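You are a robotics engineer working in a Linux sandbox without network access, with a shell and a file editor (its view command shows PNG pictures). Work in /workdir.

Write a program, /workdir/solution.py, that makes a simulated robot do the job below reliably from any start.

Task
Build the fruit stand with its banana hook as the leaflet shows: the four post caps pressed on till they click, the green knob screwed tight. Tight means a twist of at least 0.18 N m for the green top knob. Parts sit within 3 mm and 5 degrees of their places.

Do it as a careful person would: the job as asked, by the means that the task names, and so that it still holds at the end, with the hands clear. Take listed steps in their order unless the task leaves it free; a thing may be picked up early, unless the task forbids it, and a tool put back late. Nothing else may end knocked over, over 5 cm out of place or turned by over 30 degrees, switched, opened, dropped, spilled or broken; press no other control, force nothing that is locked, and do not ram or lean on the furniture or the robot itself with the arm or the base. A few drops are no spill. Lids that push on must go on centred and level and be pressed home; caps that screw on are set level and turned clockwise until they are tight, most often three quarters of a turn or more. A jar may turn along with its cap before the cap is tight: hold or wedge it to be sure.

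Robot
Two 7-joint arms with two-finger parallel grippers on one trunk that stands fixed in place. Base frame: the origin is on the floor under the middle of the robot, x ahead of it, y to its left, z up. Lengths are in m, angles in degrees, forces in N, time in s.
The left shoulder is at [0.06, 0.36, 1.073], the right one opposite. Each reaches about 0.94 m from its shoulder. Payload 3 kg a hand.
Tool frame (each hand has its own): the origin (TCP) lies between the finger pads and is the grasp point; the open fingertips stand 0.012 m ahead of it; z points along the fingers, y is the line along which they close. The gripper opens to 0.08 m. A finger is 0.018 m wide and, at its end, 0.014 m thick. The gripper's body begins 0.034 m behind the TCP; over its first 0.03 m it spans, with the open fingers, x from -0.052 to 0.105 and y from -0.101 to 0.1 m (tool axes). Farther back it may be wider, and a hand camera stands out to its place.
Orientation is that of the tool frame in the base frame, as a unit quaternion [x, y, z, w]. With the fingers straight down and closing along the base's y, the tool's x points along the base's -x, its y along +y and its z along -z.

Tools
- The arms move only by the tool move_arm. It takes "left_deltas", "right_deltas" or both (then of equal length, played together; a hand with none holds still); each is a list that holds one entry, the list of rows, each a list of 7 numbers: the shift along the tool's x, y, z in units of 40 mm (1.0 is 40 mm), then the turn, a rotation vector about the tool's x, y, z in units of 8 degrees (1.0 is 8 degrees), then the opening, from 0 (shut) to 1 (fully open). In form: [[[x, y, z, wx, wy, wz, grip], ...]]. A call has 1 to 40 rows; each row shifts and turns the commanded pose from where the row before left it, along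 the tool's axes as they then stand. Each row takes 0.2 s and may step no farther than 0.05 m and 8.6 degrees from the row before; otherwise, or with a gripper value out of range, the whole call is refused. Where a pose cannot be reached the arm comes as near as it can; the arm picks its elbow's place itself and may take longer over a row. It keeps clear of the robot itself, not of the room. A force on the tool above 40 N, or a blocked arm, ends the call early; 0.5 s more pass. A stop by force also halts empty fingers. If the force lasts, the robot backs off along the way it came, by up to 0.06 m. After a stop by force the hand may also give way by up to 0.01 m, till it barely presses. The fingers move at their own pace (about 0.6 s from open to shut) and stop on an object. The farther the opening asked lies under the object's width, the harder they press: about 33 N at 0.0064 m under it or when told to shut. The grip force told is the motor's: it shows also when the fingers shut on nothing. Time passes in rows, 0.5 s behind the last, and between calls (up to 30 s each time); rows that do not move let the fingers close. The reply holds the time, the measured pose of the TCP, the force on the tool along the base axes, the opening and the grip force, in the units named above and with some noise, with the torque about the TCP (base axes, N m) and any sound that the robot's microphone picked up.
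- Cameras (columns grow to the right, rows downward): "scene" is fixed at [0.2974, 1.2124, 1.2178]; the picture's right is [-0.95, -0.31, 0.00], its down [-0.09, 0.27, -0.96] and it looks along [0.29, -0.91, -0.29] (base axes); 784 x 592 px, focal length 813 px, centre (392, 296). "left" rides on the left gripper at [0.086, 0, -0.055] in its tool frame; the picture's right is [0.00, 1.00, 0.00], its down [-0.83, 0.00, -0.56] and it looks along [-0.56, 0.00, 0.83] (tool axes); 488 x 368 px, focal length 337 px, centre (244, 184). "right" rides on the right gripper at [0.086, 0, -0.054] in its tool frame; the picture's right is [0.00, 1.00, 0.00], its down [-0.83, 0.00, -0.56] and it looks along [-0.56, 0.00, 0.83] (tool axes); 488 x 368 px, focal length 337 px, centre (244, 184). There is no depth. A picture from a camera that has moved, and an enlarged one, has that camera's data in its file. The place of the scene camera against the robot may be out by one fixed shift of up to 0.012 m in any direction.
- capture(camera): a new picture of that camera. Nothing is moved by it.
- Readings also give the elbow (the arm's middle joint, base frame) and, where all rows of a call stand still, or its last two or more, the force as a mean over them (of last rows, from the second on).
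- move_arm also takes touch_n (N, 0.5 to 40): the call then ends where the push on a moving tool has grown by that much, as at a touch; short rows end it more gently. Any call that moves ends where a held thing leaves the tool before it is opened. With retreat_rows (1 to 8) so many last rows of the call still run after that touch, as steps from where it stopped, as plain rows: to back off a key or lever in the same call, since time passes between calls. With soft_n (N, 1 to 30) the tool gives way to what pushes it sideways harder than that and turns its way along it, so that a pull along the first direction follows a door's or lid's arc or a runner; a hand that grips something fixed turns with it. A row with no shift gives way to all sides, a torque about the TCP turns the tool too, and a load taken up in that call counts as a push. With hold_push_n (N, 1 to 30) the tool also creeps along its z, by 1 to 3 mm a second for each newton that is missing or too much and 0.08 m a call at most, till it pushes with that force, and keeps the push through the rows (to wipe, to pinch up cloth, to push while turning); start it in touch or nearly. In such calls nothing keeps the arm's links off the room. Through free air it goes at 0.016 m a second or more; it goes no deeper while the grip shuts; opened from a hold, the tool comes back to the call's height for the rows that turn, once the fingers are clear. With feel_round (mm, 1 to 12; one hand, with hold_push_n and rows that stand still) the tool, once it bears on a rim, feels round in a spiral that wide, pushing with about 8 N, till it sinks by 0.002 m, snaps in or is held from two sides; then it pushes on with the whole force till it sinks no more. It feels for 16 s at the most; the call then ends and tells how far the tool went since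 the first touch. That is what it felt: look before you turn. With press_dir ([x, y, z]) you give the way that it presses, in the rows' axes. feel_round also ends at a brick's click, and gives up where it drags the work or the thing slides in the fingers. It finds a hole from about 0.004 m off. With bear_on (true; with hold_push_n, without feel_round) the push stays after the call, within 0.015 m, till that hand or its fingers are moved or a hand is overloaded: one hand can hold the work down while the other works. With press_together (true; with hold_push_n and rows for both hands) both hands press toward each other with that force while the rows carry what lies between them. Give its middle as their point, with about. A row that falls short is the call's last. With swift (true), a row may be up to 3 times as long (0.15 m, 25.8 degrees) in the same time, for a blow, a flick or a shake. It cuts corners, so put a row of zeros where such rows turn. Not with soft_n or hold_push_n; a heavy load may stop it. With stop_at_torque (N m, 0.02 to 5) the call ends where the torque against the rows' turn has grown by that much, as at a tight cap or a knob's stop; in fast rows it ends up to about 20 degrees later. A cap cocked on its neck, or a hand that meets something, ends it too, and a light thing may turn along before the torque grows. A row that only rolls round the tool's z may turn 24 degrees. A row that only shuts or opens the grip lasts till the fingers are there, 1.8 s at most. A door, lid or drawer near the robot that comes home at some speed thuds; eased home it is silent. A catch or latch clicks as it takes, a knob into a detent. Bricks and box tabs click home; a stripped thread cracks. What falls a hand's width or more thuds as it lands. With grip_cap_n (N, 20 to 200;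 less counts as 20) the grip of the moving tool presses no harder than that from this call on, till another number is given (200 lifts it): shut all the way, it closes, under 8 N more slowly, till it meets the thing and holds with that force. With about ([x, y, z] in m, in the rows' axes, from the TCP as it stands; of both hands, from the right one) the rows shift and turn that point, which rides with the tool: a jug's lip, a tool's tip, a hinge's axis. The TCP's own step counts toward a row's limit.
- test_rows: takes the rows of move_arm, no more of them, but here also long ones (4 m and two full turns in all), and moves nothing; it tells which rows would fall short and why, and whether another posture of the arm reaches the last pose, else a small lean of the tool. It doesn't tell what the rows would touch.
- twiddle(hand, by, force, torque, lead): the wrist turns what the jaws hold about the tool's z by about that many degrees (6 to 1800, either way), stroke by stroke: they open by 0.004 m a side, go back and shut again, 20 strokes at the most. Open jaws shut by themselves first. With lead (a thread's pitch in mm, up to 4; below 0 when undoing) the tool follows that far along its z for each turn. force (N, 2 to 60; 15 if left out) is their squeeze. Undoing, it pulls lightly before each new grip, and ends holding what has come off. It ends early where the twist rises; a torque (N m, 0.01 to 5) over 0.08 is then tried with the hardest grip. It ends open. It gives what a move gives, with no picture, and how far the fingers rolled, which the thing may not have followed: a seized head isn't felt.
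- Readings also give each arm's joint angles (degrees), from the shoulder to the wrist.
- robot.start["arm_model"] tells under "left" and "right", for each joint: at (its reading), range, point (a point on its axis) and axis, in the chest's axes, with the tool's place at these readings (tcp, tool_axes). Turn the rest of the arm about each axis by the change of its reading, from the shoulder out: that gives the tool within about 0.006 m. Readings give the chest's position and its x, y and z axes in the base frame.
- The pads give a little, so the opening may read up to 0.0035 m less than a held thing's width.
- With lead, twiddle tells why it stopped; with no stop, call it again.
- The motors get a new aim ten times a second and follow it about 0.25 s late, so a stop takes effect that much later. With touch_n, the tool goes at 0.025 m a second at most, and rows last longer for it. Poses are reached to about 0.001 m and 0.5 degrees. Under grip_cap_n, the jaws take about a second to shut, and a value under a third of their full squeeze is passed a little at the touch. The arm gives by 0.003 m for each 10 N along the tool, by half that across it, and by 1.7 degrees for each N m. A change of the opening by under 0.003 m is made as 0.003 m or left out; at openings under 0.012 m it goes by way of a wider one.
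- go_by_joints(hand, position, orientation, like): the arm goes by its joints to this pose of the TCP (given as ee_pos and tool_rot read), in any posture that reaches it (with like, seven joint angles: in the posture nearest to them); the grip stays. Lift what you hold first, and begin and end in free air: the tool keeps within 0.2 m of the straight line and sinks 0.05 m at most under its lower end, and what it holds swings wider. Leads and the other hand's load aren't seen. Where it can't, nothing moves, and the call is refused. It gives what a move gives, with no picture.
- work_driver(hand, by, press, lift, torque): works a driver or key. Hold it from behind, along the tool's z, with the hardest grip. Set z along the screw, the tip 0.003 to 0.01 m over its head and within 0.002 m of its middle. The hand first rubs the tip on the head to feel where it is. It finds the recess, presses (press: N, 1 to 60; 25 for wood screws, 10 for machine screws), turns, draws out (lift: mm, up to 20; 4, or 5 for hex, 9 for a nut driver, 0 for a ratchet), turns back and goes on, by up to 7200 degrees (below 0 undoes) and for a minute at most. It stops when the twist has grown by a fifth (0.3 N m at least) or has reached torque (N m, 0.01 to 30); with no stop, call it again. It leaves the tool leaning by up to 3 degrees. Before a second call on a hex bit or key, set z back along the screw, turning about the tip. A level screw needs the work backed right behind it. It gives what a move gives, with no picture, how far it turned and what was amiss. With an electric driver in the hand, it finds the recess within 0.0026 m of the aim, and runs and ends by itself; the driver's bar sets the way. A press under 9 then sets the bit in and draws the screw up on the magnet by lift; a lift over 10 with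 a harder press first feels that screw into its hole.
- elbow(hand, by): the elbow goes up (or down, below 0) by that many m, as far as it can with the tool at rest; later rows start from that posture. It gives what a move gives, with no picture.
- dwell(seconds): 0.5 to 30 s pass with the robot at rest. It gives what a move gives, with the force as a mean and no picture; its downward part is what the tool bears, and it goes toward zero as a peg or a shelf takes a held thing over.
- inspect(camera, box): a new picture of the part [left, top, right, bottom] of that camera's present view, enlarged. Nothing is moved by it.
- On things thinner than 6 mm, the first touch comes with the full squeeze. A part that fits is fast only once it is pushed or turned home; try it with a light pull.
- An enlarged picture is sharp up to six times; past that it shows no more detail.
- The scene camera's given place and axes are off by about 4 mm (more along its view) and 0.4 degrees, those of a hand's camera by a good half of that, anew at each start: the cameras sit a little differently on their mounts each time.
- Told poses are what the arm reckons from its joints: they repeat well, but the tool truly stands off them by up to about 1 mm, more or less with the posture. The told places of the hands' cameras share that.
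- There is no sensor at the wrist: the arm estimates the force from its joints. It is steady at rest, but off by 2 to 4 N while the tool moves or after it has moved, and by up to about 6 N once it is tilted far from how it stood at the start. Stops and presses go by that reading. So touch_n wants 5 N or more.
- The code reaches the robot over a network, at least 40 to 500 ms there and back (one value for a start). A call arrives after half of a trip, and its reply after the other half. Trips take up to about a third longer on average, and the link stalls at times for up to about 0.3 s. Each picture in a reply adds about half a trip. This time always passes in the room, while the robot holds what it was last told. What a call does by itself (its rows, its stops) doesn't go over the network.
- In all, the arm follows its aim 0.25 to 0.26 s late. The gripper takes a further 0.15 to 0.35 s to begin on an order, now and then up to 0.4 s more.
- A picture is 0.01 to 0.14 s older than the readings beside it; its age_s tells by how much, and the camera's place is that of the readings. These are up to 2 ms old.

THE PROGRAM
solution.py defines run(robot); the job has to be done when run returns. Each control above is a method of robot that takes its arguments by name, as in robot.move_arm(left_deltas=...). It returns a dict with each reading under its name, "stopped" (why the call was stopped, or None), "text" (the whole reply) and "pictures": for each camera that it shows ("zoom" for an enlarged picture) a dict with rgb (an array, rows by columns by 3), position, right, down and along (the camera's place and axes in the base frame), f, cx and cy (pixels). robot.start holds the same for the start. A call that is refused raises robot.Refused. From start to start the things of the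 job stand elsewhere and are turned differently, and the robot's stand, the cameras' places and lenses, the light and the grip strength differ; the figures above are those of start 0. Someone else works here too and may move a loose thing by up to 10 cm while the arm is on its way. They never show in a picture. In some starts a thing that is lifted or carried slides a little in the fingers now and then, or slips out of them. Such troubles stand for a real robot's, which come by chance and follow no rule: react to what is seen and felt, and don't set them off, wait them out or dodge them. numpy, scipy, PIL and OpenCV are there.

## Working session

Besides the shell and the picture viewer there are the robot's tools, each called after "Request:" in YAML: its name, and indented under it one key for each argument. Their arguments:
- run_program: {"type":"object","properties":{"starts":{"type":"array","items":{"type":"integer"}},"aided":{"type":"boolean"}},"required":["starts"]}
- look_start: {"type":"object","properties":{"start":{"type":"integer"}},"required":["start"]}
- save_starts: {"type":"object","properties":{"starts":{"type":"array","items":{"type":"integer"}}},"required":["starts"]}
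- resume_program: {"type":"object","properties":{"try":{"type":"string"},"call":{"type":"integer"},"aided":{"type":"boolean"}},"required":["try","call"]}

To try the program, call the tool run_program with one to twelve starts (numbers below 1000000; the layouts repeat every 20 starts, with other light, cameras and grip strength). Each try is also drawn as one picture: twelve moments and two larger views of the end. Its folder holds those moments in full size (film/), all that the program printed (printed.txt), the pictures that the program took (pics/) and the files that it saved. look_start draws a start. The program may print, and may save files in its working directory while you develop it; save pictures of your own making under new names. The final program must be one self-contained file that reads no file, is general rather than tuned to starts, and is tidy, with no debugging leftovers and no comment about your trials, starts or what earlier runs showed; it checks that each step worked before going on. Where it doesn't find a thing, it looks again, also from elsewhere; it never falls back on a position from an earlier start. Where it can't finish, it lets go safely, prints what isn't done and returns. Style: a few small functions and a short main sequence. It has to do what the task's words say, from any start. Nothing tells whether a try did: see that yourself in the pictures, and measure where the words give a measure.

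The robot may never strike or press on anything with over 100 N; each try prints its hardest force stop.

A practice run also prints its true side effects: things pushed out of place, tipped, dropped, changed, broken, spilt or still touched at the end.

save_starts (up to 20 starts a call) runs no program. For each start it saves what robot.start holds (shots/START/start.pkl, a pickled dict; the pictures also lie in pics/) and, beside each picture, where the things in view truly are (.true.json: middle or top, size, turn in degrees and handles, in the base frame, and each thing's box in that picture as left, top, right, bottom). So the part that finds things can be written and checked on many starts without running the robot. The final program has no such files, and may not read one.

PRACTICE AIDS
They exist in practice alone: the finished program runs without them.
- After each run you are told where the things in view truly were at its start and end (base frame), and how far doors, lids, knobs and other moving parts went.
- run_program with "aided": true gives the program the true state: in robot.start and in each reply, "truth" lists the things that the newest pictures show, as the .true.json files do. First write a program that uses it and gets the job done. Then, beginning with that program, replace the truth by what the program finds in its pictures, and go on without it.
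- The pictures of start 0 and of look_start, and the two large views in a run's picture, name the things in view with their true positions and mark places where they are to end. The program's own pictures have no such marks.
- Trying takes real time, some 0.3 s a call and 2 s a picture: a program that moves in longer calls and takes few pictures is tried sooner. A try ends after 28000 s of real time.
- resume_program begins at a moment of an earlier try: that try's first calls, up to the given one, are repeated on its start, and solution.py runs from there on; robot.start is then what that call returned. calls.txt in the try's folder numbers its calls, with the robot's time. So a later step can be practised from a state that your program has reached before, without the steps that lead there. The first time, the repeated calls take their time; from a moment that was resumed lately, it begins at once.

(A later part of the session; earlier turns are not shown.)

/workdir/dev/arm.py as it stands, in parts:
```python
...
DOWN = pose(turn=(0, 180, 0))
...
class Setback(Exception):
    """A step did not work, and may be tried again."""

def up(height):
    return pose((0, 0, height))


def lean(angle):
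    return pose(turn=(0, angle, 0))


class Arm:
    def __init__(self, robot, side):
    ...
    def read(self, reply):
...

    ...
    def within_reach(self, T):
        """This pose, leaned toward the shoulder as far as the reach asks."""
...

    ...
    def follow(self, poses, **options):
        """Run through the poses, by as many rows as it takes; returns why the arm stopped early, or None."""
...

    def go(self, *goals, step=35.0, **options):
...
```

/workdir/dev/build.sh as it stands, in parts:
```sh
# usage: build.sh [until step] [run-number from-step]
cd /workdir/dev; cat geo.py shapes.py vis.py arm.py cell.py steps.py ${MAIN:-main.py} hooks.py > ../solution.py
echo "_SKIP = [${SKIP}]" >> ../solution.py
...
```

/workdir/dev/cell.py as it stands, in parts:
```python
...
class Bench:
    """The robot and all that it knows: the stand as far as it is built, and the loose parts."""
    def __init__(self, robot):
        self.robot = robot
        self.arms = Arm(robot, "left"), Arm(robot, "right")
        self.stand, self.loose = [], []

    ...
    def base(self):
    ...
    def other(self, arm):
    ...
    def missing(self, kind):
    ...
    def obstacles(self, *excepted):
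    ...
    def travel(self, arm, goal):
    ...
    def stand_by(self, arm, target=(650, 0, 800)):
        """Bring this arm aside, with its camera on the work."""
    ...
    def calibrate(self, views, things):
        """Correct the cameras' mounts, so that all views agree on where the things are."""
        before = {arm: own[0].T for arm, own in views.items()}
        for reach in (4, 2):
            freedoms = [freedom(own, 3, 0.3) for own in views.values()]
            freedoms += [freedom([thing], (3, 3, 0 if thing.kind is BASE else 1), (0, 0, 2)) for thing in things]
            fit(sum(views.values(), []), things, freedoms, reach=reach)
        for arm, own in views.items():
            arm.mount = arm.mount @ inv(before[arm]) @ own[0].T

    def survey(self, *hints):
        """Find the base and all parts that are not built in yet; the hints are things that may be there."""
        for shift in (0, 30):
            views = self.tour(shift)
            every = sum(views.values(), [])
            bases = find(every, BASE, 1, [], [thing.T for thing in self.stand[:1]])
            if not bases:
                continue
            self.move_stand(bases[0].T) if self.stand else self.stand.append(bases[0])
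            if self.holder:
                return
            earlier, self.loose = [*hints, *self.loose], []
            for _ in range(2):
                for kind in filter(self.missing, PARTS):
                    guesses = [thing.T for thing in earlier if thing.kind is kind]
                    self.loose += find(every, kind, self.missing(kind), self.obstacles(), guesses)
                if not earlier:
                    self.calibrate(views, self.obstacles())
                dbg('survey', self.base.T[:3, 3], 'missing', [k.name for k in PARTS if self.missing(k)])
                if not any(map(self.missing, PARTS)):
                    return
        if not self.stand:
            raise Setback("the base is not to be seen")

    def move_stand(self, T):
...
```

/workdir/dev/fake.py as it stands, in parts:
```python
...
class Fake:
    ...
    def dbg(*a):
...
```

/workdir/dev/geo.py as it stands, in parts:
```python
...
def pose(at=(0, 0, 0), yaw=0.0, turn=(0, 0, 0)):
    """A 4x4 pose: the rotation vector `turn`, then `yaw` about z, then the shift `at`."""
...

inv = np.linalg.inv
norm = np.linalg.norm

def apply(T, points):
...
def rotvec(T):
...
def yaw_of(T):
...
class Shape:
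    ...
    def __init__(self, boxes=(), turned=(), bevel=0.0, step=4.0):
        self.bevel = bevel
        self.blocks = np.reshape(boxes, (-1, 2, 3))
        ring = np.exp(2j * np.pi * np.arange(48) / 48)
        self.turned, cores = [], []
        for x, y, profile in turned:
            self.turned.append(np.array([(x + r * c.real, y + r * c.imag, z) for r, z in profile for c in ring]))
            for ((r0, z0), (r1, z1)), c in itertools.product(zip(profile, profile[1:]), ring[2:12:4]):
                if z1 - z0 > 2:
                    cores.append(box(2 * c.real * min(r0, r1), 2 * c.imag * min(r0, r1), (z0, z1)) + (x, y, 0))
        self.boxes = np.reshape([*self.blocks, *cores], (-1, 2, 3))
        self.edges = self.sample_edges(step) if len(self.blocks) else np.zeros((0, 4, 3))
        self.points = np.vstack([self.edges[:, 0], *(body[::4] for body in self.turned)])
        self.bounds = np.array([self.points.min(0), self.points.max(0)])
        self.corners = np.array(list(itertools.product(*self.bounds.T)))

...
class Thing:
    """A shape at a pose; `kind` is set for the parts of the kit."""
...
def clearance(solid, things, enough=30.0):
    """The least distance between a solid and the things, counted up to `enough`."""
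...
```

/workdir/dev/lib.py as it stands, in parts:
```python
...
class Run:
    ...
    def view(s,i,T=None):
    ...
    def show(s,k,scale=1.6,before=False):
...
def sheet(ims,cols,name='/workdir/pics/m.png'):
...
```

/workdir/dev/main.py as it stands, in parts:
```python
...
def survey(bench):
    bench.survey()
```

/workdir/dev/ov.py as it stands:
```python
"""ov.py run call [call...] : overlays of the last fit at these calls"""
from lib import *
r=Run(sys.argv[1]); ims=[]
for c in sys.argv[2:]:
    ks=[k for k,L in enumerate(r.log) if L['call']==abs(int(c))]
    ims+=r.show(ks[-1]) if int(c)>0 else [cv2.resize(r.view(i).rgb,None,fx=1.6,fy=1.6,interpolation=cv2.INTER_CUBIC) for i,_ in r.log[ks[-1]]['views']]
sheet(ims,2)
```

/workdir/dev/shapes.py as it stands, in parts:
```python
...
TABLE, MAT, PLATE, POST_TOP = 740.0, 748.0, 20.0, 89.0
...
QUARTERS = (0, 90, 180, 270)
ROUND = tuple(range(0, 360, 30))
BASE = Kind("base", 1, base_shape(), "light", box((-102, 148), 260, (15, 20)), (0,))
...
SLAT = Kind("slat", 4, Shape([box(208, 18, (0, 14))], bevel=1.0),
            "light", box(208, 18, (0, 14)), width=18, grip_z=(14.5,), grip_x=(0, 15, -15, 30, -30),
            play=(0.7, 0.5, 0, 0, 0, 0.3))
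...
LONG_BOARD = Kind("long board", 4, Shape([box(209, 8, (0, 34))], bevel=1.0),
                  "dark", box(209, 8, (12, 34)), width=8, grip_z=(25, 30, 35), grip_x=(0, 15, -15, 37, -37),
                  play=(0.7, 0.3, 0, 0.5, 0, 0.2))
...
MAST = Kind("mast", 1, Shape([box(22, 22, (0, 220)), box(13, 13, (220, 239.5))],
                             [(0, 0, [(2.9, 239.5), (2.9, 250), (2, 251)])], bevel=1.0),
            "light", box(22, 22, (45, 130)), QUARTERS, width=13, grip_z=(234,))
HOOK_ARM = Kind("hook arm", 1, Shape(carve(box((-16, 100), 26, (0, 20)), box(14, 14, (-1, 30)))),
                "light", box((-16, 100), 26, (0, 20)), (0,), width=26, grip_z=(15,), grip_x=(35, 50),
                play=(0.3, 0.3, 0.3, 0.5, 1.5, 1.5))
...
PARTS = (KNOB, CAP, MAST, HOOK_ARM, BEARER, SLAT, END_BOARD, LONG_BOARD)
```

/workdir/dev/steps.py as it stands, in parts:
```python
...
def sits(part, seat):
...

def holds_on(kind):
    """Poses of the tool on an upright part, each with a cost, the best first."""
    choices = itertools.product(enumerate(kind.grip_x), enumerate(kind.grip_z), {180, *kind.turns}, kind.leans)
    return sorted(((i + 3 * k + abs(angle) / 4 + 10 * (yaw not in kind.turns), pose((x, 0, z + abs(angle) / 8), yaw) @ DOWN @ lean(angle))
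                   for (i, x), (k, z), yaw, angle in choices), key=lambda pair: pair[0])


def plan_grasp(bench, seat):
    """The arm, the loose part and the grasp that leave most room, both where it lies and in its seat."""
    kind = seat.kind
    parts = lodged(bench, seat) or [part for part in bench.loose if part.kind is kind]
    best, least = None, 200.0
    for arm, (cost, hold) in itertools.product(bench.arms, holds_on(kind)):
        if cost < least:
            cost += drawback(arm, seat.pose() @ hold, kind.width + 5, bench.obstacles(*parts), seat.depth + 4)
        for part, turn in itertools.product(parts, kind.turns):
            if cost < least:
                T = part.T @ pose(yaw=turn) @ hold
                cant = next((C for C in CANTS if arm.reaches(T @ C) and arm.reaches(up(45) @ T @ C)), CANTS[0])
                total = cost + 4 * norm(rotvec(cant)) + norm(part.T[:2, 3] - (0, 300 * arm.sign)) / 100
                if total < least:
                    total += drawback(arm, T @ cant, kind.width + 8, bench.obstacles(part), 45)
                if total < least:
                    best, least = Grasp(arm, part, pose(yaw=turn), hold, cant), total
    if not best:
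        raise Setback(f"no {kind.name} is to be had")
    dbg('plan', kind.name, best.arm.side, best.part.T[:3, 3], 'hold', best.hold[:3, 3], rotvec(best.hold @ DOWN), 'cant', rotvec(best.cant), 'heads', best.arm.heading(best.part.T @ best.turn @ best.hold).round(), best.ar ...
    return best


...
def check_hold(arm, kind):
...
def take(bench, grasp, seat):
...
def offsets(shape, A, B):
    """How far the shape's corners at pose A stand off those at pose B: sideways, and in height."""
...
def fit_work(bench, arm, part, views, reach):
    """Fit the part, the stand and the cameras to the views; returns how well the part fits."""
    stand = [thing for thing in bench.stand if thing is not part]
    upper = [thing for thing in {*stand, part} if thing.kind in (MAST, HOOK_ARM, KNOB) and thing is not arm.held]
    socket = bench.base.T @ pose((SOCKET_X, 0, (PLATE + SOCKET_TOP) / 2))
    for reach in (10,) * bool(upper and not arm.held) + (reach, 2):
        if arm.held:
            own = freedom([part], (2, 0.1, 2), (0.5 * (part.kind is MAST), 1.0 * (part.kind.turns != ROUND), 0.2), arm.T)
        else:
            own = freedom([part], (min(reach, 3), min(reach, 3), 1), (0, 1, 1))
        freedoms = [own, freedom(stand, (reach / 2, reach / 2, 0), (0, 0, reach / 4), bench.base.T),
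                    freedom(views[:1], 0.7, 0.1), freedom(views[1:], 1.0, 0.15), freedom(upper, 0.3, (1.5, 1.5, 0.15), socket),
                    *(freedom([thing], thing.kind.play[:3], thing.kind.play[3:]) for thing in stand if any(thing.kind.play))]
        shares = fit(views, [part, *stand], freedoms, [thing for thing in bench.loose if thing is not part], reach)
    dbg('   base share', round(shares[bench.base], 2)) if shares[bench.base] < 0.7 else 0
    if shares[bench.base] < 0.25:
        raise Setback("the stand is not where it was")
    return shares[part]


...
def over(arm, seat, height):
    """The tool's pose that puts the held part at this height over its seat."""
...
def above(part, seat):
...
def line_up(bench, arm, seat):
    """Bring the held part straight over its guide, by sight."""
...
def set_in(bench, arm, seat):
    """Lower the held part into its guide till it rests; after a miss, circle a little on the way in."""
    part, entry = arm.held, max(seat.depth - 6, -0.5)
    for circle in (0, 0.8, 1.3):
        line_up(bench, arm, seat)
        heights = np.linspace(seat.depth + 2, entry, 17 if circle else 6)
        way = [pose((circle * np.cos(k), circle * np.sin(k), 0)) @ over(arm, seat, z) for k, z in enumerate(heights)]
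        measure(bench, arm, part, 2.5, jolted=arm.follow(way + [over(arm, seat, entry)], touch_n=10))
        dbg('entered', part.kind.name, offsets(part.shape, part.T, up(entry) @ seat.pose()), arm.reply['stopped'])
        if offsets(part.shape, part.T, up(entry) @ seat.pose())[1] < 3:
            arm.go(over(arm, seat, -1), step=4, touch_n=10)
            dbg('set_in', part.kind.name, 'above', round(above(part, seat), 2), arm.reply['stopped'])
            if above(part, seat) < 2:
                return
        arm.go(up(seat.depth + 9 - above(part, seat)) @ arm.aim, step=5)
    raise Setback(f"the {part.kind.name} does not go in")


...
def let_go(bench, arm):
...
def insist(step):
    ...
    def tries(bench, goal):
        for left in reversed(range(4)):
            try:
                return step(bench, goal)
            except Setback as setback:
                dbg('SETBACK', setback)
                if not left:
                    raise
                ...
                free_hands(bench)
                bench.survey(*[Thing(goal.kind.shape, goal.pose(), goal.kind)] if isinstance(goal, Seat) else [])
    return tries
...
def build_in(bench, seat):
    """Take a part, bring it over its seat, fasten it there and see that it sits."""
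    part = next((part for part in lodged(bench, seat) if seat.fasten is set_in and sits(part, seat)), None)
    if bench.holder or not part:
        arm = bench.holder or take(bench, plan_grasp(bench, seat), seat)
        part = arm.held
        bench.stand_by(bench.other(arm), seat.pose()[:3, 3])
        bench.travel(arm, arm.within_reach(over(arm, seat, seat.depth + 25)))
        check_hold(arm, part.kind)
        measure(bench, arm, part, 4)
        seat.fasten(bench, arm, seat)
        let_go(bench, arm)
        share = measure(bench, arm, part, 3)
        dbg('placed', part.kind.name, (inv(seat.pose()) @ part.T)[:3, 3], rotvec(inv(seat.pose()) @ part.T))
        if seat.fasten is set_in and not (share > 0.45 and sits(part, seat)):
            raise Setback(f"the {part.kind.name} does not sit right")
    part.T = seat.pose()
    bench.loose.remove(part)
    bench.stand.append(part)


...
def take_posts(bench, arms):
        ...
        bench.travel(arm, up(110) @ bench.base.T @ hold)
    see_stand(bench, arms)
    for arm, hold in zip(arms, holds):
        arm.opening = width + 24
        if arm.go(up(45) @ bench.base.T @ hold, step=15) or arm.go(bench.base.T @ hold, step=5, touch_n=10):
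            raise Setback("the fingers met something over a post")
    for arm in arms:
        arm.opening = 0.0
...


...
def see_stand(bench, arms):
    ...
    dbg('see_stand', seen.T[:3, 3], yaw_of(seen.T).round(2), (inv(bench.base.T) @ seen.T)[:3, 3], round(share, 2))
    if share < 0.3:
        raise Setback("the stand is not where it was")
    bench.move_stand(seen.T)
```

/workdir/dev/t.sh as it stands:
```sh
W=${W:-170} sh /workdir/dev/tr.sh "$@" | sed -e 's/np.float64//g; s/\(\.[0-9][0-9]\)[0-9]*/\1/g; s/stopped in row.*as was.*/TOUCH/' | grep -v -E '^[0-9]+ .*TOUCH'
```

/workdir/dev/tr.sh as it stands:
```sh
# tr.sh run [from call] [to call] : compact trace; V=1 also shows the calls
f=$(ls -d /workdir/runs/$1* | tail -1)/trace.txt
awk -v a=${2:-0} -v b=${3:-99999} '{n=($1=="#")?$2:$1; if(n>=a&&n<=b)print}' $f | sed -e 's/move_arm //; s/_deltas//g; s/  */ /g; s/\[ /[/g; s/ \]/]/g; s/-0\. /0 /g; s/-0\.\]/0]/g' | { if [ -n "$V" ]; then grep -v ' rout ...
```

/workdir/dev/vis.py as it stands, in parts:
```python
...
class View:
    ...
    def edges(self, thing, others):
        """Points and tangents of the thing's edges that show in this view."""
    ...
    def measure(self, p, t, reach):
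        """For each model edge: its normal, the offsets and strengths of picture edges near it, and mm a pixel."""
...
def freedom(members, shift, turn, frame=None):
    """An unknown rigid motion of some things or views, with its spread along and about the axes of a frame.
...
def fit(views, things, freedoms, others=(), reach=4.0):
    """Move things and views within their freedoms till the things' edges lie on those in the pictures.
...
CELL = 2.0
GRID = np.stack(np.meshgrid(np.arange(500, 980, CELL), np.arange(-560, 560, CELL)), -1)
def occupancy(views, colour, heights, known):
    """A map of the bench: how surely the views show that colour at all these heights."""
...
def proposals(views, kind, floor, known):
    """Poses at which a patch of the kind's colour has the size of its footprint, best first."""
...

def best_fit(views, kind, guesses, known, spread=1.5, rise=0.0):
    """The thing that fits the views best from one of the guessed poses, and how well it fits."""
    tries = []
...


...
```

```bash
cd /workdir; for s in 115 116; do echo "=== $s"; sh dev/t.sh 022_start$s | grep -A26 "STEP 12" | sed 's/E \[.*J \[[^]]*\]//'; done
```

```text
=== 115
# 278 === STEP 12 long board wall 315
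# 278 plan long board left [752.14 324.67 747.38] hold [0. 0. 35.] [0. 0 180.] cant [0. 0. 0.] heads -90.0 -90.0 cost 28.9
# 283 look_over long board [0.42 -0.42 0.] [0. 0 0.11] 0.97
# 285 look_over long board [0 -0.33 0.] [0 0 0.] 0.97
# 293 measure long board part [1.4 -0.01 0.18] [0 -0.1 0.09] base [-0.43 0.13 0] [-0.07] share 0.99 cam [0.77 -0.02 -1.08]
# 296 measure long board part [0.13 0 -0.15] [0. 0.04 0.09] base [0.02 0.11 0] [-0.01] share 0.83 cam [0.72 -0.11 -1.1]
# 296 lined [-0.12 0.1 72.63] [-0.08 -0.14 -0.06] aim 0.17
# 299 measure long board part [0.37 0. -0.26] [0. 0.64 0.02] base [0.01 -0.27 0] [0.09] share 0.94 cam [0.92 -0.05 -0.54]
# 299 entered long board ((1.14), (3.13)) None
# 303 measure long board part [-0.22 0 -0.02] [0. 0.03 -0.07] base [-0.03 0.03 0] [-0.03] share 0.84 cam [0.89 -0.05 -0.8]
# 303 lined [-0.46 -0.16 72.87] [-0.16 0.13 -0.01] aim 0.28
# 306 measure long board part [0.25 0 0.04] [0. 1. 0] base [-0.12 0.07 0] [0.01] share 0.97 cam [0.65 -0.14 -0.59]
# 306 entered long board ((1.50), (3.27)) None
# 310 measure long board part [-0.12 0. -0.22] [0 -0.02 0.02] base [-0.01 -0.03 0] [-0.03] share 0.98 cam [0.87 0. -0.75]
# 310 lined [-1. 0.06 72.54] [-0.08 0.05 0.02] aim 0.27
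# 313 measure long board part [-0.41 0. 0.21] [0. 1.54 0.09] base [-0.03 0.11 0] [0.02] share 0.94 cam [0.68 0.03 -0.75]
# 313 entered long board ((0.76), (3.85)) None
# 314 SETBACK the long board does not go in
# 327 find base [620.55 1.56 740.] 0.2 0.68 30.0
# 333 measure long board part [-0.05 -0.01 -0.31] [0 0.2 0.07] base [-1.18 -1.11 0] [0.09] share 0.99 cam [0.84 -0.07 -0.89]
# 336 measure long board part [-0.7 0. 0.2] [0 -0.06 0] base [0.16 0.07 0] [-0.01] share 0.99 cam [0.68 0.01 -0.65]
# 336 lined [-1.35 0.03 73.43] [-0.01 0.2 -0.01] aim 0.89
# 339 measure long board part [-0.38 0.01 0.35] [0. 0.05 -0.02] base [0.28 -0.15 0] [-0.02] share 0.84 cam [0.75 0.09 -1.02]
# 339 lined [-0.94 -0.79 73.38] [-0.17 0.25 0] aim 0.35
# 342 measure long board part [-0.47 0 -0.34] [0. 1.61 0.08] base [0 -0.1 0] [-0.03] share 0.97 cam [0.68 -0.06 -0.7]
# 342 entered long board ((1.64), (3.53)) None
# 346 measure long board part [-0.03 0 -0.05] [0. -0.19 -0.04] base [-0.19 -0.02 0] [0.08] share 0.97 cam [0.84 0.03 -0.85]
=== 116
# 278 === STEP 12 long board wall 290
# 278 plan long board left [753.86 324.31 747.37] hold [0. 0. 35.] [0. 0 180.] cant [0. 0. 0.] heads -91.0 -90.0 cost 28.9
# 283 look_over long board [-0.33 0.05 0.] [0. 0 -0.1] 0.97
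# 285 look_over long board [0 0.14 0.] [0. 0 0.02] 0.97
# 293 measure long board part [1.71 -0.01 0.67] [0 0.02 0.13] base [-1.24 -0.04 0] [0.07] share 0.98 cam [0.39 0.03 0.09]
# 296 measure long board part [-0.01 0. -0.43] [0. 0.05 0.06] base [0.01 0.08 0.] [0.03] share 0.98 cam [0.4 0. 0.28]
# 296 lined [-0.32 0.63 72.65] [-0.08 -0.01 0.09] aim 0.27
# 299 measure long board part [0.38 0 -0.18] [0. 1.01 -0.06] base [-0.03 -0.17 0.] [0.02] share 0.94 cam [0.35 -0.11 0.08]
# 299 entered long board ((1.77), (2.86)) None
300 left {'left': 18, 'touch_n': 10} [0.70, -0.00, 0.82] F [0.4, 6.0, -0.4] w 0.00  stopped
# 300 set_in long board above 31.68 TOUCH
# 304 in_hand [-6.37 -0.02 1.5] [0.13 17.59 -0.51] 0.41 0.93
# 304 measure long board part [-8.8 -0.06 1.25] [0.04 18.33 0.01] base [0.33 0.45 0.] [-0.11] share 0.93 cam [0.41 0.14 0.16]
# 304 lined [-11.12 0.29 74.15] [0.02 18.27 0.13] aim 14.8
# 307 measure long board part [0.79 -0.01 -0.79] [-0.03 0.04 0.07] base [-0.07 -0.35 0] [0.09] share 0.97 cam [0.7 0.13 0.23]
# 307 lined [-0.73 0.08 71.76] [0.11 0.15 -0.03] aim 0.7
# 310 measure long board part [-0.24 -0.01 0.38] [-0.03 1.59 0.09] base [-0.06 -0.05 0] [-0.07] share 0.92 cam [0.62 -0.04 -0.02]
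# 310 entered long board ((1.12), (3.41)) None
# 314 measure long board part [-0.31 0 -0.37] [-0.02 -0.27 0.04] base [0.32 0.2 0] [-0.01] share 0.95 cam [0.7 0 0.15]
# 314 lined [-1.38 0.27 73.13] [0 -0.09 0.09] aim 0.92
# 317 measure long board part [0.29 -0.01 0.02] [-0.01 -0.08 0.03] base [-0.03 -0.07 0] [-0.01] share 0.96 cam [0.75 -0.02 0.08]
# 317 lined [-0.45 -0.22 72.77] [0.08 -0.27 0.06] aim 0.26
# 320 measure long board part [-0.21 0. 0.16] [0.04 1.7 -0.06] base [-0.01 -0.12 0] [-0.03] share 0.94 cam [0.78 -0.09 -0.1]
# 320 entered long board ((1.51), (3.19)) None
# 321 SETBACK the long board does not go in
# 334 find base [620.77 0.54 740.] -0.0 0.68 30.0
# 340 measure long board part [-0.03 0 -0.03] [-0.02 0.17 0.05] base [-0.78 -0.68 0] [-0.09] share 0.91 cam [0.67 0.06 -0.06]
```

```bash
cd /workdir/dev; python3 ov.py 022_start115 296 -299
```

```text
(no output)
```

View /workdir/pics/m.png

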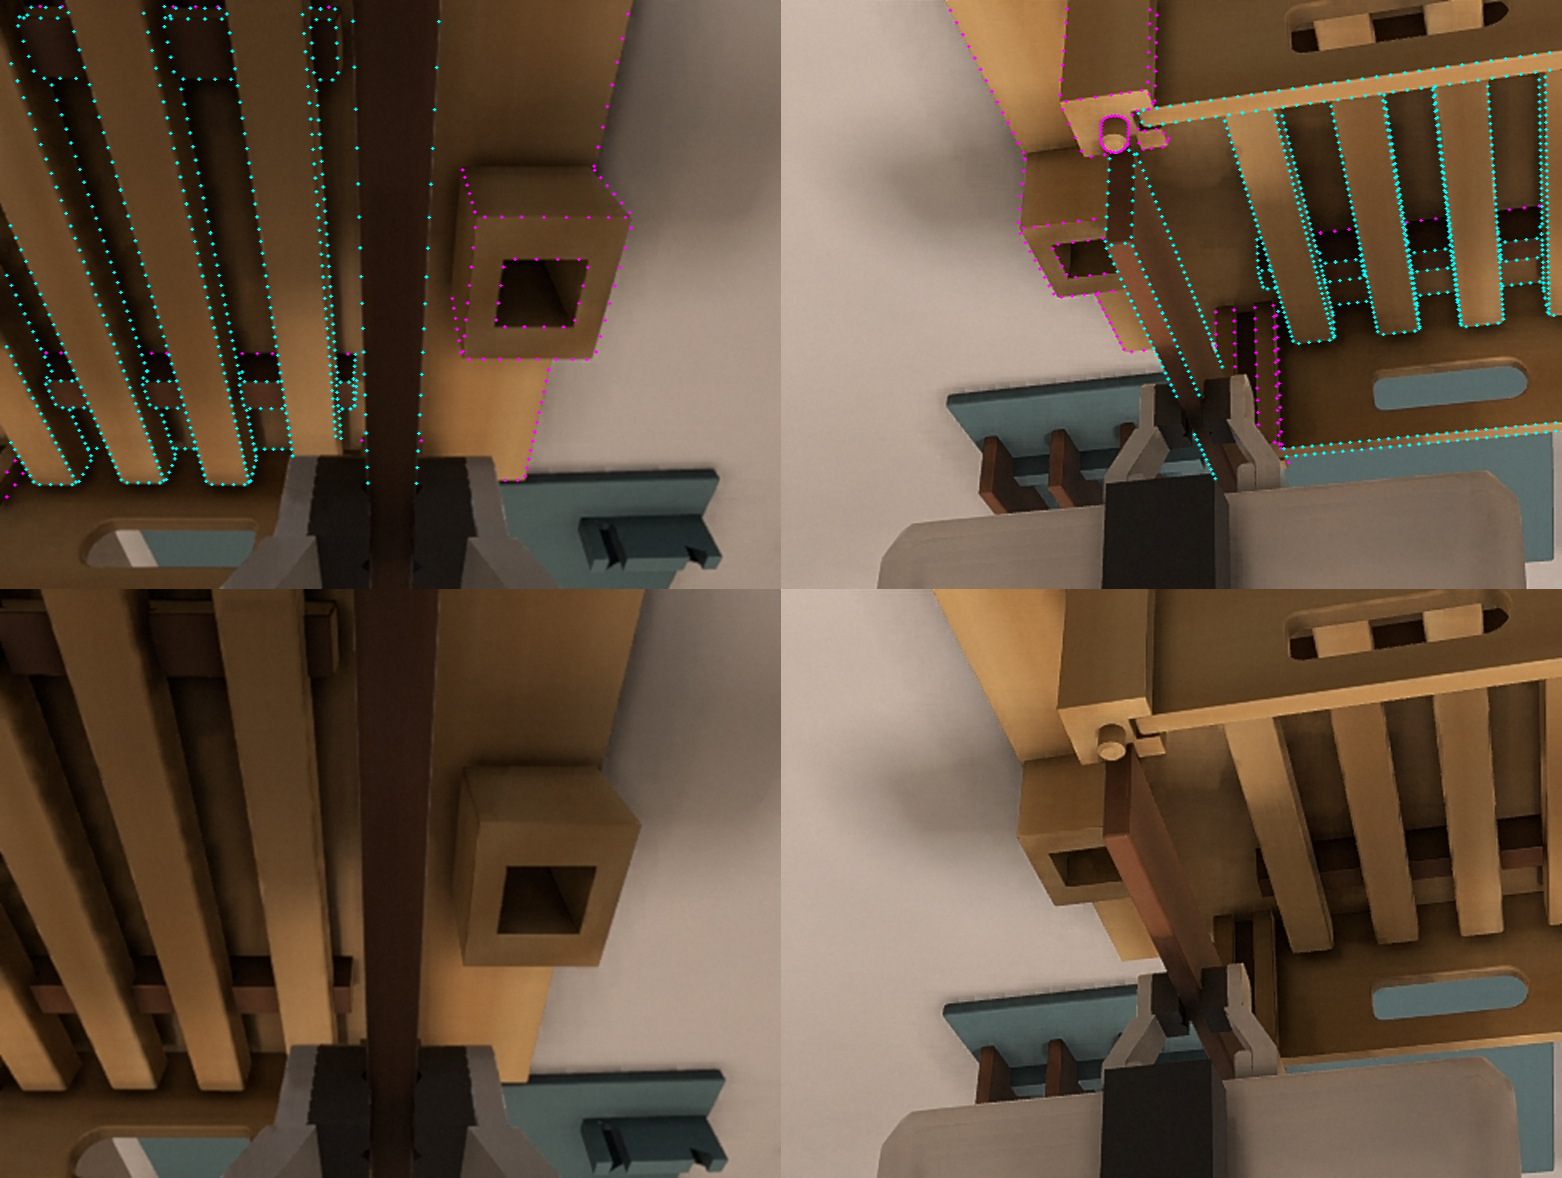

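```bash
cd /workdir; sh dev/t.sh 022_start112 366 400 | grep -E 'plan|look_over|survey' ; sh dev/t.sh 022_start113 234 270 | grep -E 'plan|look_over|survey';  sh dev/t.sh 022_start100 300 335 | grep -E 'plan|look_over|survey'; sh dev/t.sh 022_start100 24 66 | grep -E 'see_st|survey';  sh dev/t.sh 022_start118 24 66 | grep -E 'see_st|survey'; grep -h '# [0-9]* plan' runs/022_start11[1567]/trace.txt | awk '{print $4, $5, $0}' | sed -E 's/^([a-z]+) .*\[ *[-0-9.]+ +[-0-9.]+ +([0-9.]+) *\] hold.*/\1 \2/' | sort | awk '{a[$1]=a[$1]" "$2} END{for(k in a)print k,a[k]}'; cd dev; python3 ov.py 022_start113 239 >/dev/null; python3 - <<'E'
from lib import *
ims=[]
for pat,c in (('022_start113',239),('022_start112',371),('022_start119',198)):
    r=Run(pat); k=[k for k,L in enumerate(r.log) if L['call']==c]
    ims+=r.show(k[-1],1.5)
sheet(ims,2)
E
```

```text
# 366 plan long board left [823.85 313.91 748.33] hold [0. 0. 25.] [0. 0 180.] cant [0. 0. 0.] heads -92.0 -90.0 cost 8.4
# 371 look_over long board [6.64 0.33 0] [0 0 -0.1] 0.18
# 395 survey [621.62 0.76 740.] missing []
# 395 plan long board left [862.2 313.11 746.42] hold [0. 0. 25.] [0. 0 180.] cant [-3. 0. 0.] heads -92.0 -90.0 cost 20.8
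# 400 look_over long board [-2.56 0.77 0.] [0 0 0.07] 0.97
# 234 plan slat left [706.95 306.41 745.77] hold [0. 0. 14.5] [0. 0 180.] cant [0. 0. 0.] heads -91.0 -90.0 cost 88.6
# 239 look_over slat [2.62 2.17 0] [0 0 0.35] 0.04
# 263 survey [621.78 0.96 740.] missing []
# 263 plan slat left [667.39 307.05 746.97] hold [0. 0. 14.5] [0. 0 180.] cant [0. 0. 0.] heads -90.0 -90.0 cost 20.6
# 268 look_over slat [0.49 -0.22 0.] [0. 0 -0.01] 0.97
# 270 look_over slat [0. -0.23 0.] [0 0 0.] 0.97
# 300 plan slat left [712.51 323.89 745.51] hold [0. 0. 14.5] [0. 0 180.] cant [0. 0. 0.] heads -90.0 -90.0 cost 88.2
# 305 look_over slat [-1.62 0.42 0.] [0 0. 0.4] 0.0
# 329 survey [621.57 1.43 740.] missing []
# 329 plan slat left [620.16 324.19 746.87] hold [0. 0. 14.5] [0. 0 180.] cant [0. 0. 0.] heads -91.0 -90.0 cost 20.1
# 334 look_over slat [-0.04 -0.13 0.] [0 0 0.03] 0.97
# 24 survey [677.17 18.49 740.] missing []
# 30 see_stand [678.61 18.2 740.] 2.94 [1.42 -0.37 0] 0.86
# 63 survey [752.82 6.36 740.] missing []
# 24 survey [740.55 31.67 740.] missing []
# 30 see_stand [741.25 32.42 740.] 2.98 [0.73 0.71 0] 0.85
# 63 survey [671.29 15.64 740.] missing []
end  746.87 747.02 747.36 747.45 747.61 747.72 747.77 747.87
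slat  747.43 747.6 747.64 747.68 747.74 747.81 747.83 747.85 747.88 747.9 747.93 747.95 747.97 748.04 748.06 748.19
cap  746.38 746.66 746.68 746.93 747.11 747.21 747.29 747.38
bearer  747.79 747.79 747.83 747.86 747.97 748. 748.26 748.55
hook  747.53 747.56
long  745.62 746.8 747.15 747.17 747.37 747.38 747.56 747.6 747.84 748.13
mast  747.1 748.09
knob  747.67 747.85
```

View /workdir/pics/m.png

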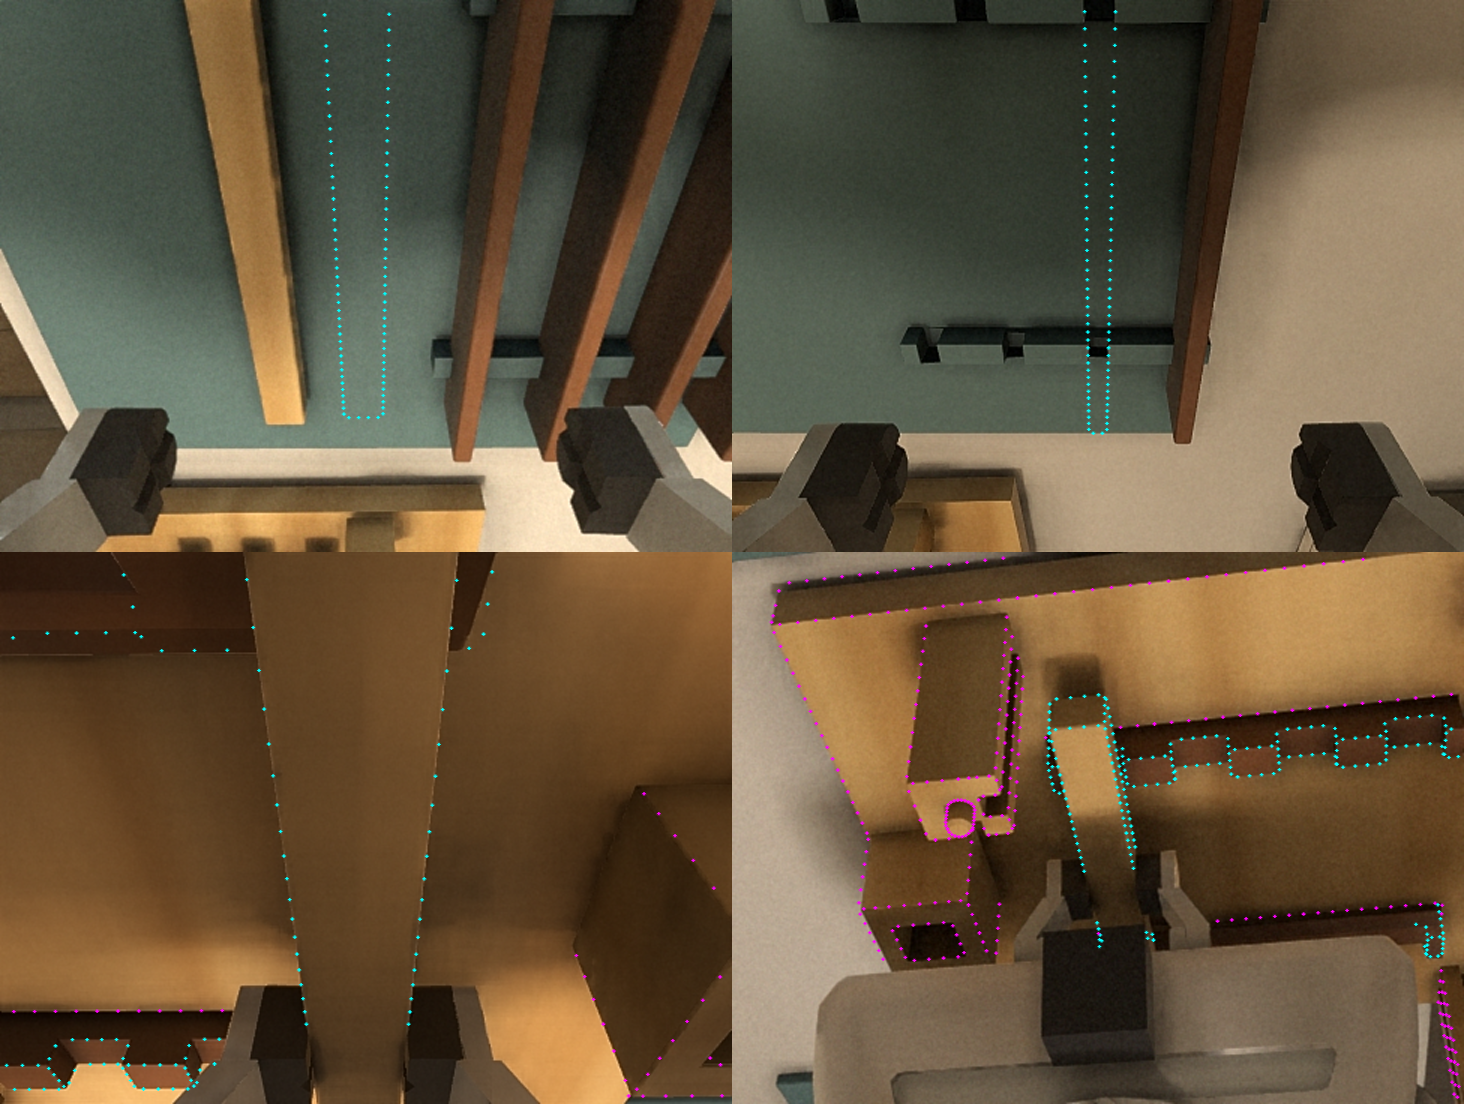

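```bash
cd /workdir/dev
python3 - <<'E'
s=open('geo.py').read()
s=s.replace("self.points = np.vstack([self.edges[:, 0], *(body[::4] for body in self.turned)])","self.points = np.vstack([self.edges[:, 0], self.boxes.mean(1), *(body[::4] for body in self.turned)])")
open('geo.py','w').write(s)

s=open('shapes.py').read()
s=s.replace("grip_z=(14.5,), grip_x=(0, 15, -15, 30, -30),","grip_z=(14.5,), grip_x=(34, -34, 0, 15, -15),")
s=s.replace("grip_z=(25, 30, 35), grip_x=(0, 15, -15, 37, -37),","grip_z=(25, 30, 35), grip_x=(37, -37, 0, 15, -15),")
open('shapes.py','w').write(s)

s=open('vis.py').read()
a=s.index('def best_fit')
s=s[:a]+'''def cells(points):
    """Row and column in the map of the bench for each point."""
    index = np.clip(np.round((points[..., :2] - GRID[0, 0]) / CELL).astype(int), 0, np.array(GRID.shape[1::-1]) - 1)
    return index[..., 1], index[..., 0]


def floor_map(views):
    """The height of the bare bench: the table with the mats on it."""
    mats = cv2.morphologyEx((occupancy(views, "mat", [MAT], []) > 0.2).astype(np.uint8), cv2.MORPH_CLOSE, np.ones((21, 21)))
    floor = np.full(mats.shape, TABLE, np.float32)
    for outline in cv2.findContours(mats, cv2.RETR_EXTERNAL, cv2.CHAIN_APPROX_SIMPLE)[0]:
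        if cv2.contourArea(outline) > (100 / CELL) ** 2:
            cv2.fillConvexPoly(floor, cv2.convexHull(outline), MAT)
    return floor


def best_fit(views, kind, guesses, known, spread=1.5, tilt=0.0):
    """The thing that fits the views best from one of the guessed poses, and how well it fits."""
    tries = []
    for T in guesses:
        thing, copies = Thing(kind.shape, T, kind), [copy.copy(view) for view in views]
        for reach in (10,) * bool(tilt) + (6, 3):
            own = freedom([thing], (6, 6, tilt), (tilt, tilt, 0 if kind.turns == ROUND else 6), pose(thing.T[:3, 3]))
            share = fit(copies, [thing], [own, *(freedom([v], spread, 0.15) for v in copies)], known, reach)[thing]
        tries.append((thing, share))
    return max(tries, key=lambda pair: pair[1])


def find(views, kind, count, known, guesses, floor):
    """Up to `count` things of this kind, clear of the known things: at the guessed poses, or upright on the floor."""
    found, middle = [], pose(kind.footprint.mean(0))
    anywhere = itertools.islice(proposals(views, kind, TABLE if kind is BASE else MAT, known), count + 3)
    for T in itertools.chain(guesses, (up(floor[cells(T[:3, 3])] - T[2, 3]) @ T for T in anywhere)):
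        turns = {BASE: QUARTERS, HOOK_ARM: (0, 180), MAST: (0, 30, 60)}.get(kind, (0,))
        thing, share = best_fit(views, kind, [T @ middle @ pose(yaw=turn) @ inv(middle) for turn in turns], known + found)
        dbg('   find', kind.name, thing.T[:3, 3], yaw_of(thing.T).round(1), round(share, 2), round(clearance(thing, known + found), 1)) if share < 0.8 else 0
        if share > 0.5 and clearance(thing, known + found) > -2.5:
            found.append(thing)
        if len(found) == count:
            break
    return found
'''
open('vis.py','w').write(s)

s=open('arm.py').read()
blk='''def up(height):
    return pose((0, 0, height))


def lean(angle):
    return pose(turn=(0, angle, 0))


'''
s=s.replace(blk,'')
open('arm.py','w').write(s)
s=open('geo.py').read()
s=s.replace('inv = np.linalg.inv\n',blk+'inv = np.linalg.inv\n')
open('geo.py','w').write(s)

s=open('cell.py').read()
s=s.replace("self.stand, self.loose = [], []","self.stand, self.loose, self.floor = [], [], None")
s=s.replace("(3, 3, 0 if thing.kind is BASE else 1)","(3, 3, 0)")
s=s.replace('''    def survey(self, *hints):
        """Find the base and all parts that are not built in yet; the hints are things that may be there."""''','''    def survey(self):
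        """Find the base and all parts that are not built in yet."""''')
s=s.replace('''            bases = find(every, BASE, 1, [], [thing.T for thing in self.stand[:1]])''','''            if not self.stand:
                self.floor = floor_map(every)
            bases = find(every, BASE, 1, [], [thing.T for thing in self.stand[:1]], self.floor)''')
s=s.replace("earlier, self.loose = [*hints, *self.loose], []","earlier, self.loose = self.loose, []")
s=s.replace("self.obstacles(), guesses)","self.obstacles(), guesses, self.floor)")
open('cell.py','w').write(s)

s=open('steps.py').read()
a=s.index('def holds_on'); b=s.index('def plan_grasp')
s=s[:a]+'''def holds_on(kind):
    """Poses of the tool on an upright part, each with a cost, the best first."""
    holds = []
    for (i, x), (k, z), yaw, angle in itertools.product(enumerate(kind.grip_x), enumerate(kind.grip_z), {180, *kind.turns}, kind.leans):
        hold = pose((x, 0, z + abs(angle) / 8), yaw) @ DOWN @ lean(angle)
        ahead, _, below = apply(inv(hold), kind.shape.corners[1::2]).T
        end_unseen = any(86 - ahead < 0.17 * (below + 55))
        holds.append((i + 3 * k + abs(angle) / 4 + 10 * (yaw not in kind.turns) + 25 * end_unseen, hold))
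    return sorted(holds, key=lambda pair: pair[0])


'''+s[b:]
s=s.replace('''    part, entry = arm.held, max(seat.depth - 6, -0.5)
    for circle in (0, 0.8, 1.3):
        line_up(bench, arm, seat)
        heights = np.linspace(seat.depth + 2, entry, 17 if circle else 6)
        way = [pose((circle * np.cos(k), circle * np.sin(k), 0)) @ over(arm, seat, z) for k, z in enumerate(heights)]
        measure(bench, arm, part, 2.5, jolted=arm.follow(way + [over(arm, seat, entry)], touch_n=10))
        dbg('entered', part.kind.name, offsets(part.shape, part.T, up(entry) @ seat.pose()), arm.reply['stopped'])
        if offsets(part.shape, part.T, up(entry) @ seat.pose())[1] < 3:
            arm.go(over(arm, seat, -1), step=4, touch_n=10)
            dbg('set_in', part.kind.name, 'above', round(above(part, seat), 2), arm.reply['stopped'])
            if above(part, seat) < 2:
                return
''','''    part, entry, aside = arm.held, max(seat.depth - 8, -0.5), np.zeros(3)
    for circle in (0, 0.7, 1.2):
        line_up(bench, arm, seat)
        heights = np.linspace(seat.depth + 2, entry, 19 if circle else 7)
        way = [pose(aside + (circle * np.cos(k), circle * np.sin(k), 0)) @ over(arm, seat, z) for k, z in enumerate(heights)]
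        measure(bench, arm, part, 2.5, jolted=arm.follow(way + [pose(aside) @ over(arm, seat, entry)], touch_n=10))
        dbg('entered', part.kind.name, offsets(part.shape, part.T, up(entry) @ seat.pose()), arm.reply['stopped'])
        if offsets(part.shape, part.T, up(entry) @ seat.pose())[1] < 2.2:
            arm.go(pose(aside) @ over(arm, seat, -1), step=4, touch_n=10)
            dbg('set_in', part.kind.name, 'above', round(above(part, seat), 2), arm.reply['stopped'])
            if above(part, seat) < 2:
                return
        aside = -np.clip(50 * part.T[2, 0], -1, 1) * seat.pose()[:3, 0]
''')
s=s.replace('''"""Lower the held part into its guide till it rests; after a miss, circle a little on the way in."""''','''"""Lower the held part into its guide till it rests; after a miss, keep away from the end that caught, and circle."""''')
s=s.replace("1.0 * (part.kind.turns != ROUND), 0.2), arm.T)","1.5 * (part.kind.turns != ROUND), 0.2), arm.T)")
s=s.replace("                bench.survey(*[Thing(goal.kind.shape, goal.pose(), goal.kind)] if isinstance(goal, Seat) else [])","                bench.survey()")
a=s.index('    part = next((part for part in lodged'); b=s.index('    part.T = seat.pose()\n')
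s=s[:a]+'''    arm = bench.holder or take(bench, plan_grasp(bench, seat), seat)
    part = arm.held
    bench.stand_by(bench.other(arm), seat.pose()[:3, 3])
    bench.travel(arm, arm.within_reach(over(arm, seat, seat.depth + 25)))
    check_hold(arm, part.kind)
    measure(bench, arm, part, 4)
    seat.fasten(bench, arm, seat)
    let_go(bench, arm)
    share = measure(bench, arm, part, 3)
    dbg('placed', part.kind.name, (inv(seat.pose()) @ part.T)[:3, 3], rotvec(inv(seat.pose()) @ part.T))
    if seat.fasten is set_in and not (share > 0.45 and sits(part, seat)):
        raise Setback(f"the {part.kind.name} does not sit right")
'''+s[b:]
s=s.replace('''    see_stand(bench, arms)
    for arm, hold in zip(arms, holds):
        arm.opening = width + 24
        if arm.go(up(45) @ bench.base.T @ hold, step=15) or arm.go(bench.base.T @ hold, step=5, touch_n=10):
            raise Setback("the fingers met something over a post")
''','''    for rise, step in ((45, 15), (0, 5)):
        see_stand(bench, arms)
        for arm, hold in zip(arms, holds):
            arm.opening = width + 24
            if arm.go(up(rise) @ bench.base.T @ hold, step=step, touch_n=10):
                raise Setback("the fingers met something over a post")
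''')
s=s.replace('''    if share < 0.3:
        raise Setback("the stand is not where it was")
    bench.move''','''    if share < 0.4:
        raise Setback("the stand is not where it was")
    bench.move''')
open('steps.py','w').write(s)
E
cat > t8.py <<'E'
"""first survey on logged tours"""
from lib import *
import lib
low=[]
lib.dbg=lambda *a: low.append(a[1:]) if a[0].strip()=='find' else 0
for pat in sys.argv[1:]:
    r=Run(pat); start,states=pickle.load(open(r.dir+'/state.pkl','rb'))
    class R: pass
    R.start=start; b=Bench(R); vs=[r.view(i) for i in range(6)]
    b.tour=lambda shift:{b.arms[0]:vs[:3],b.arms[1]:vs[3:]}
    low.clear(); t=time.time(); b.survey()
    old=[T for n,T in states[2]['loose']]
    d=[min(norm((p.T-T)[:2,3]) for T in old) for p in b.loose]
    print(pat,round(time.time()-t),'missing',[k.name for k in PARTS if b.missing(k)],'z',{round(p.T[2,3],1) for p in b.loose},'moved',np.round(max(d),1),'mount',[(a.mount-m)[:3,3].round(1) for a,(m,o) in zip(b.arms,states[2]['arms'])])
    print('    ',[(l[0],l[3]) for l in low])
sheet([np.dstack([(b.floor-740)*30]*3).astype(np.uint8)],1)
E
python3 t8.py 022_start112 022_start113 022_start118 022_start115 & python3 fake.py 1 0 | cut -c1-170; wait
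```

```text
plan bearer right [ 714. -161.  748.] hold [ 0.  0. 20.] [ 0. -0.  0.] cant [0. 0. 0.] heads 1.0 0.0 cost 23.1
plan bearer right [ 715. -206.  748.] hold [-36.   0.  20.] [ 0. -0.  0.] cant [0. 0. 0.] heads 1.0 0.0 cost 23.2
   route right [594.7 -97.4 925. ] 90 room 20.700000000000074 18
plan slat left [581. 325. 748.] hold [34.   0.  14.5] [  0.  -0. 180.] cant [0. 0. 0.] heads -90.0 -90.0 cost 15.4
plan slat left [625. 325. 748.] hold [34.   0.  14.5] [  0.  -0. 180.] cant [0. 0. 0.] heads -90.0 -90.0 cost 22.2
plan slat left [669. 325. 748.] hold [34.   0.  14.5] [  0.  -0. 180.] cant [0. 0. 0.] heads -90.0 -90.0 cost 22.6
plan slat left [713. 325. 748.] hold [-34.    0.   14.5] [  0.  -0. 180.] cant [0. 0. 0.] heads -90.0 -90.0 cost 63.6
plan end board right [ 836. -228.  748.] hold [ 0.  0. 60.] [ 0. -0.  0.] cant [0. 0. 0.] heads 91.0 0.0 cost 11.6
plan end board right [ 876. -227.  748.] hold [-15.   0.  61.] [ 0. -8.  0.] cant [7. 0. 0.] heads 91.0 0.0 cost 42.5
plan long board left [753. 325. 748.] hold [37.  0. 31.] [-12.56   0.   179.56] cant [0. 0. 0.] heads -90.0 -90.0 cost 27.4
plan long board left [791. 325. 748.] hold [37.  0. 31.] [-12.56   0.   179.56] cant [0. 0. 0.] heads -90.0 -90.0 cost 27.8
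plan long board left [829. 325. 748.] hold [37.  0. 30.] [  0.  -0. 180.] cant [0. 0. 0.] heads -90.0 -90.0 cost 12.9
plan long board left [867. 325. 748.] hold [37.  0. 25.] [  0.  -0. 180.] cant [-4.  0.  0.] heads -90.0 -90.0 cost 24.8
plan cap right [ 703.22 -331.2   748.  ] hold [ 0.  0. 14.] [ 0. -0. 90.] cant [0. 0. 0.] heads 60.0 90.0 cost 17.2
plan cap right [ 704.36 -396.19  748.  ] hold [ 0.  0. 14.] [ 0. -0. 90.] cant [0. 0. 0.] heads 60.0 90.0 cost 17.3
plan cap right [ 769.35 -395.05  748.  ] hold [ 0.  0. 14.] [ 0. -0. 90.] cant [0. 0. 0.] heads 30.0 90.0 cost 18.2
plan cap right [ 768.21 -330.06  748.  ] hold [ 0.  0. 14.] [ 0. -0. 90.] cant [0. 0. 0.] heads 120.0 90.0 cost 18.3
plan mast right [ 860. -377.  748.] hold [  0.   0. 235.] [ 6.28 -6.28 89.84] cant [0. 0. 0.] heads 1.0 90.0 cost 11.4
plan hook arm right [ 774.99 -259.94  748.  ] hold [35.  0. 15.] [ 0. -0.  0.] cant [0. 0. 0.] heads 181.0 180.0 cost 11.6
plan knob right [ 629. -363.  748.] hold [ 0.  0. 20.] [ 0. -0.  0.] cant [0. 0. 0.] heads 61.0 0.0 cost 7.8
0 calls 374 rows 2225 cpu 10
022_start112 14 missing [] z {np.float64(748.0)} moved 38.2 mount [array([0.2, 0.3, 0.3]), array([-0.2,  0.2, -0.3])]
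     [('mast', np.float64(0.72)), ('slat', np.float64(0.7)), ('slat', np.float64(0.72)), ('end board', np.float64(0.24)), ('end board', np.float64(0.48)), ('long board', np.float64(0.79)), ('long board', np.float64(0.44)), ('long board', np.float64(0.35)), ('long board', np.float64(0.4)), ('long board', np.float64(0.37))]
022_start113 9 missing [] z {np.float64(748.0)} moved 1.6 mount [array([-0.1, -1.7, -1. ]), array([ 0.1,  0.4, -0.3])]
     [('mast', np.float64(0.78)), ('hook arm', np.float64(0.74)), ('slat', np.float64(0.54)), ('slat', np.float64(0.66)), ('slat', np.float64(0.73)), ('end board', np.float64(0.17)), ('end board', np.float64(0.3)), ('end board', np.float64(0.75)), ('long board', np.float64(0.69))]
022_start118 9 missing [] z {np.float64(748.0)} moved 1.5 mount [array([-0.8, -2.1, -1. ]), array([0.8, 0.1, 0.8])]
     [('mast', np.float64(0.76)), ('hook arm', np.float64(0.74)), ('bearer', np.float64(0.8)), ('slat', np.float64(0.76)), ('slat', np.float64(0.7)), ('slat', np.float64(0.72)), ('end board', np.float64(0.16))]
022_start115 8 missing [] z {np.float64(748.0)} moved 0.9 mount [array([ 0.2, -0.7,  0. ]), array([0.2, 0.3, 0. ])]
     [('mast', np.float64(0.8)), ('bearer', np.float64(0.8)), ('slat', np.float64(0.77)), ('slat', np.float64(0.67)), ('slat', np.float64(0.61))]
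```

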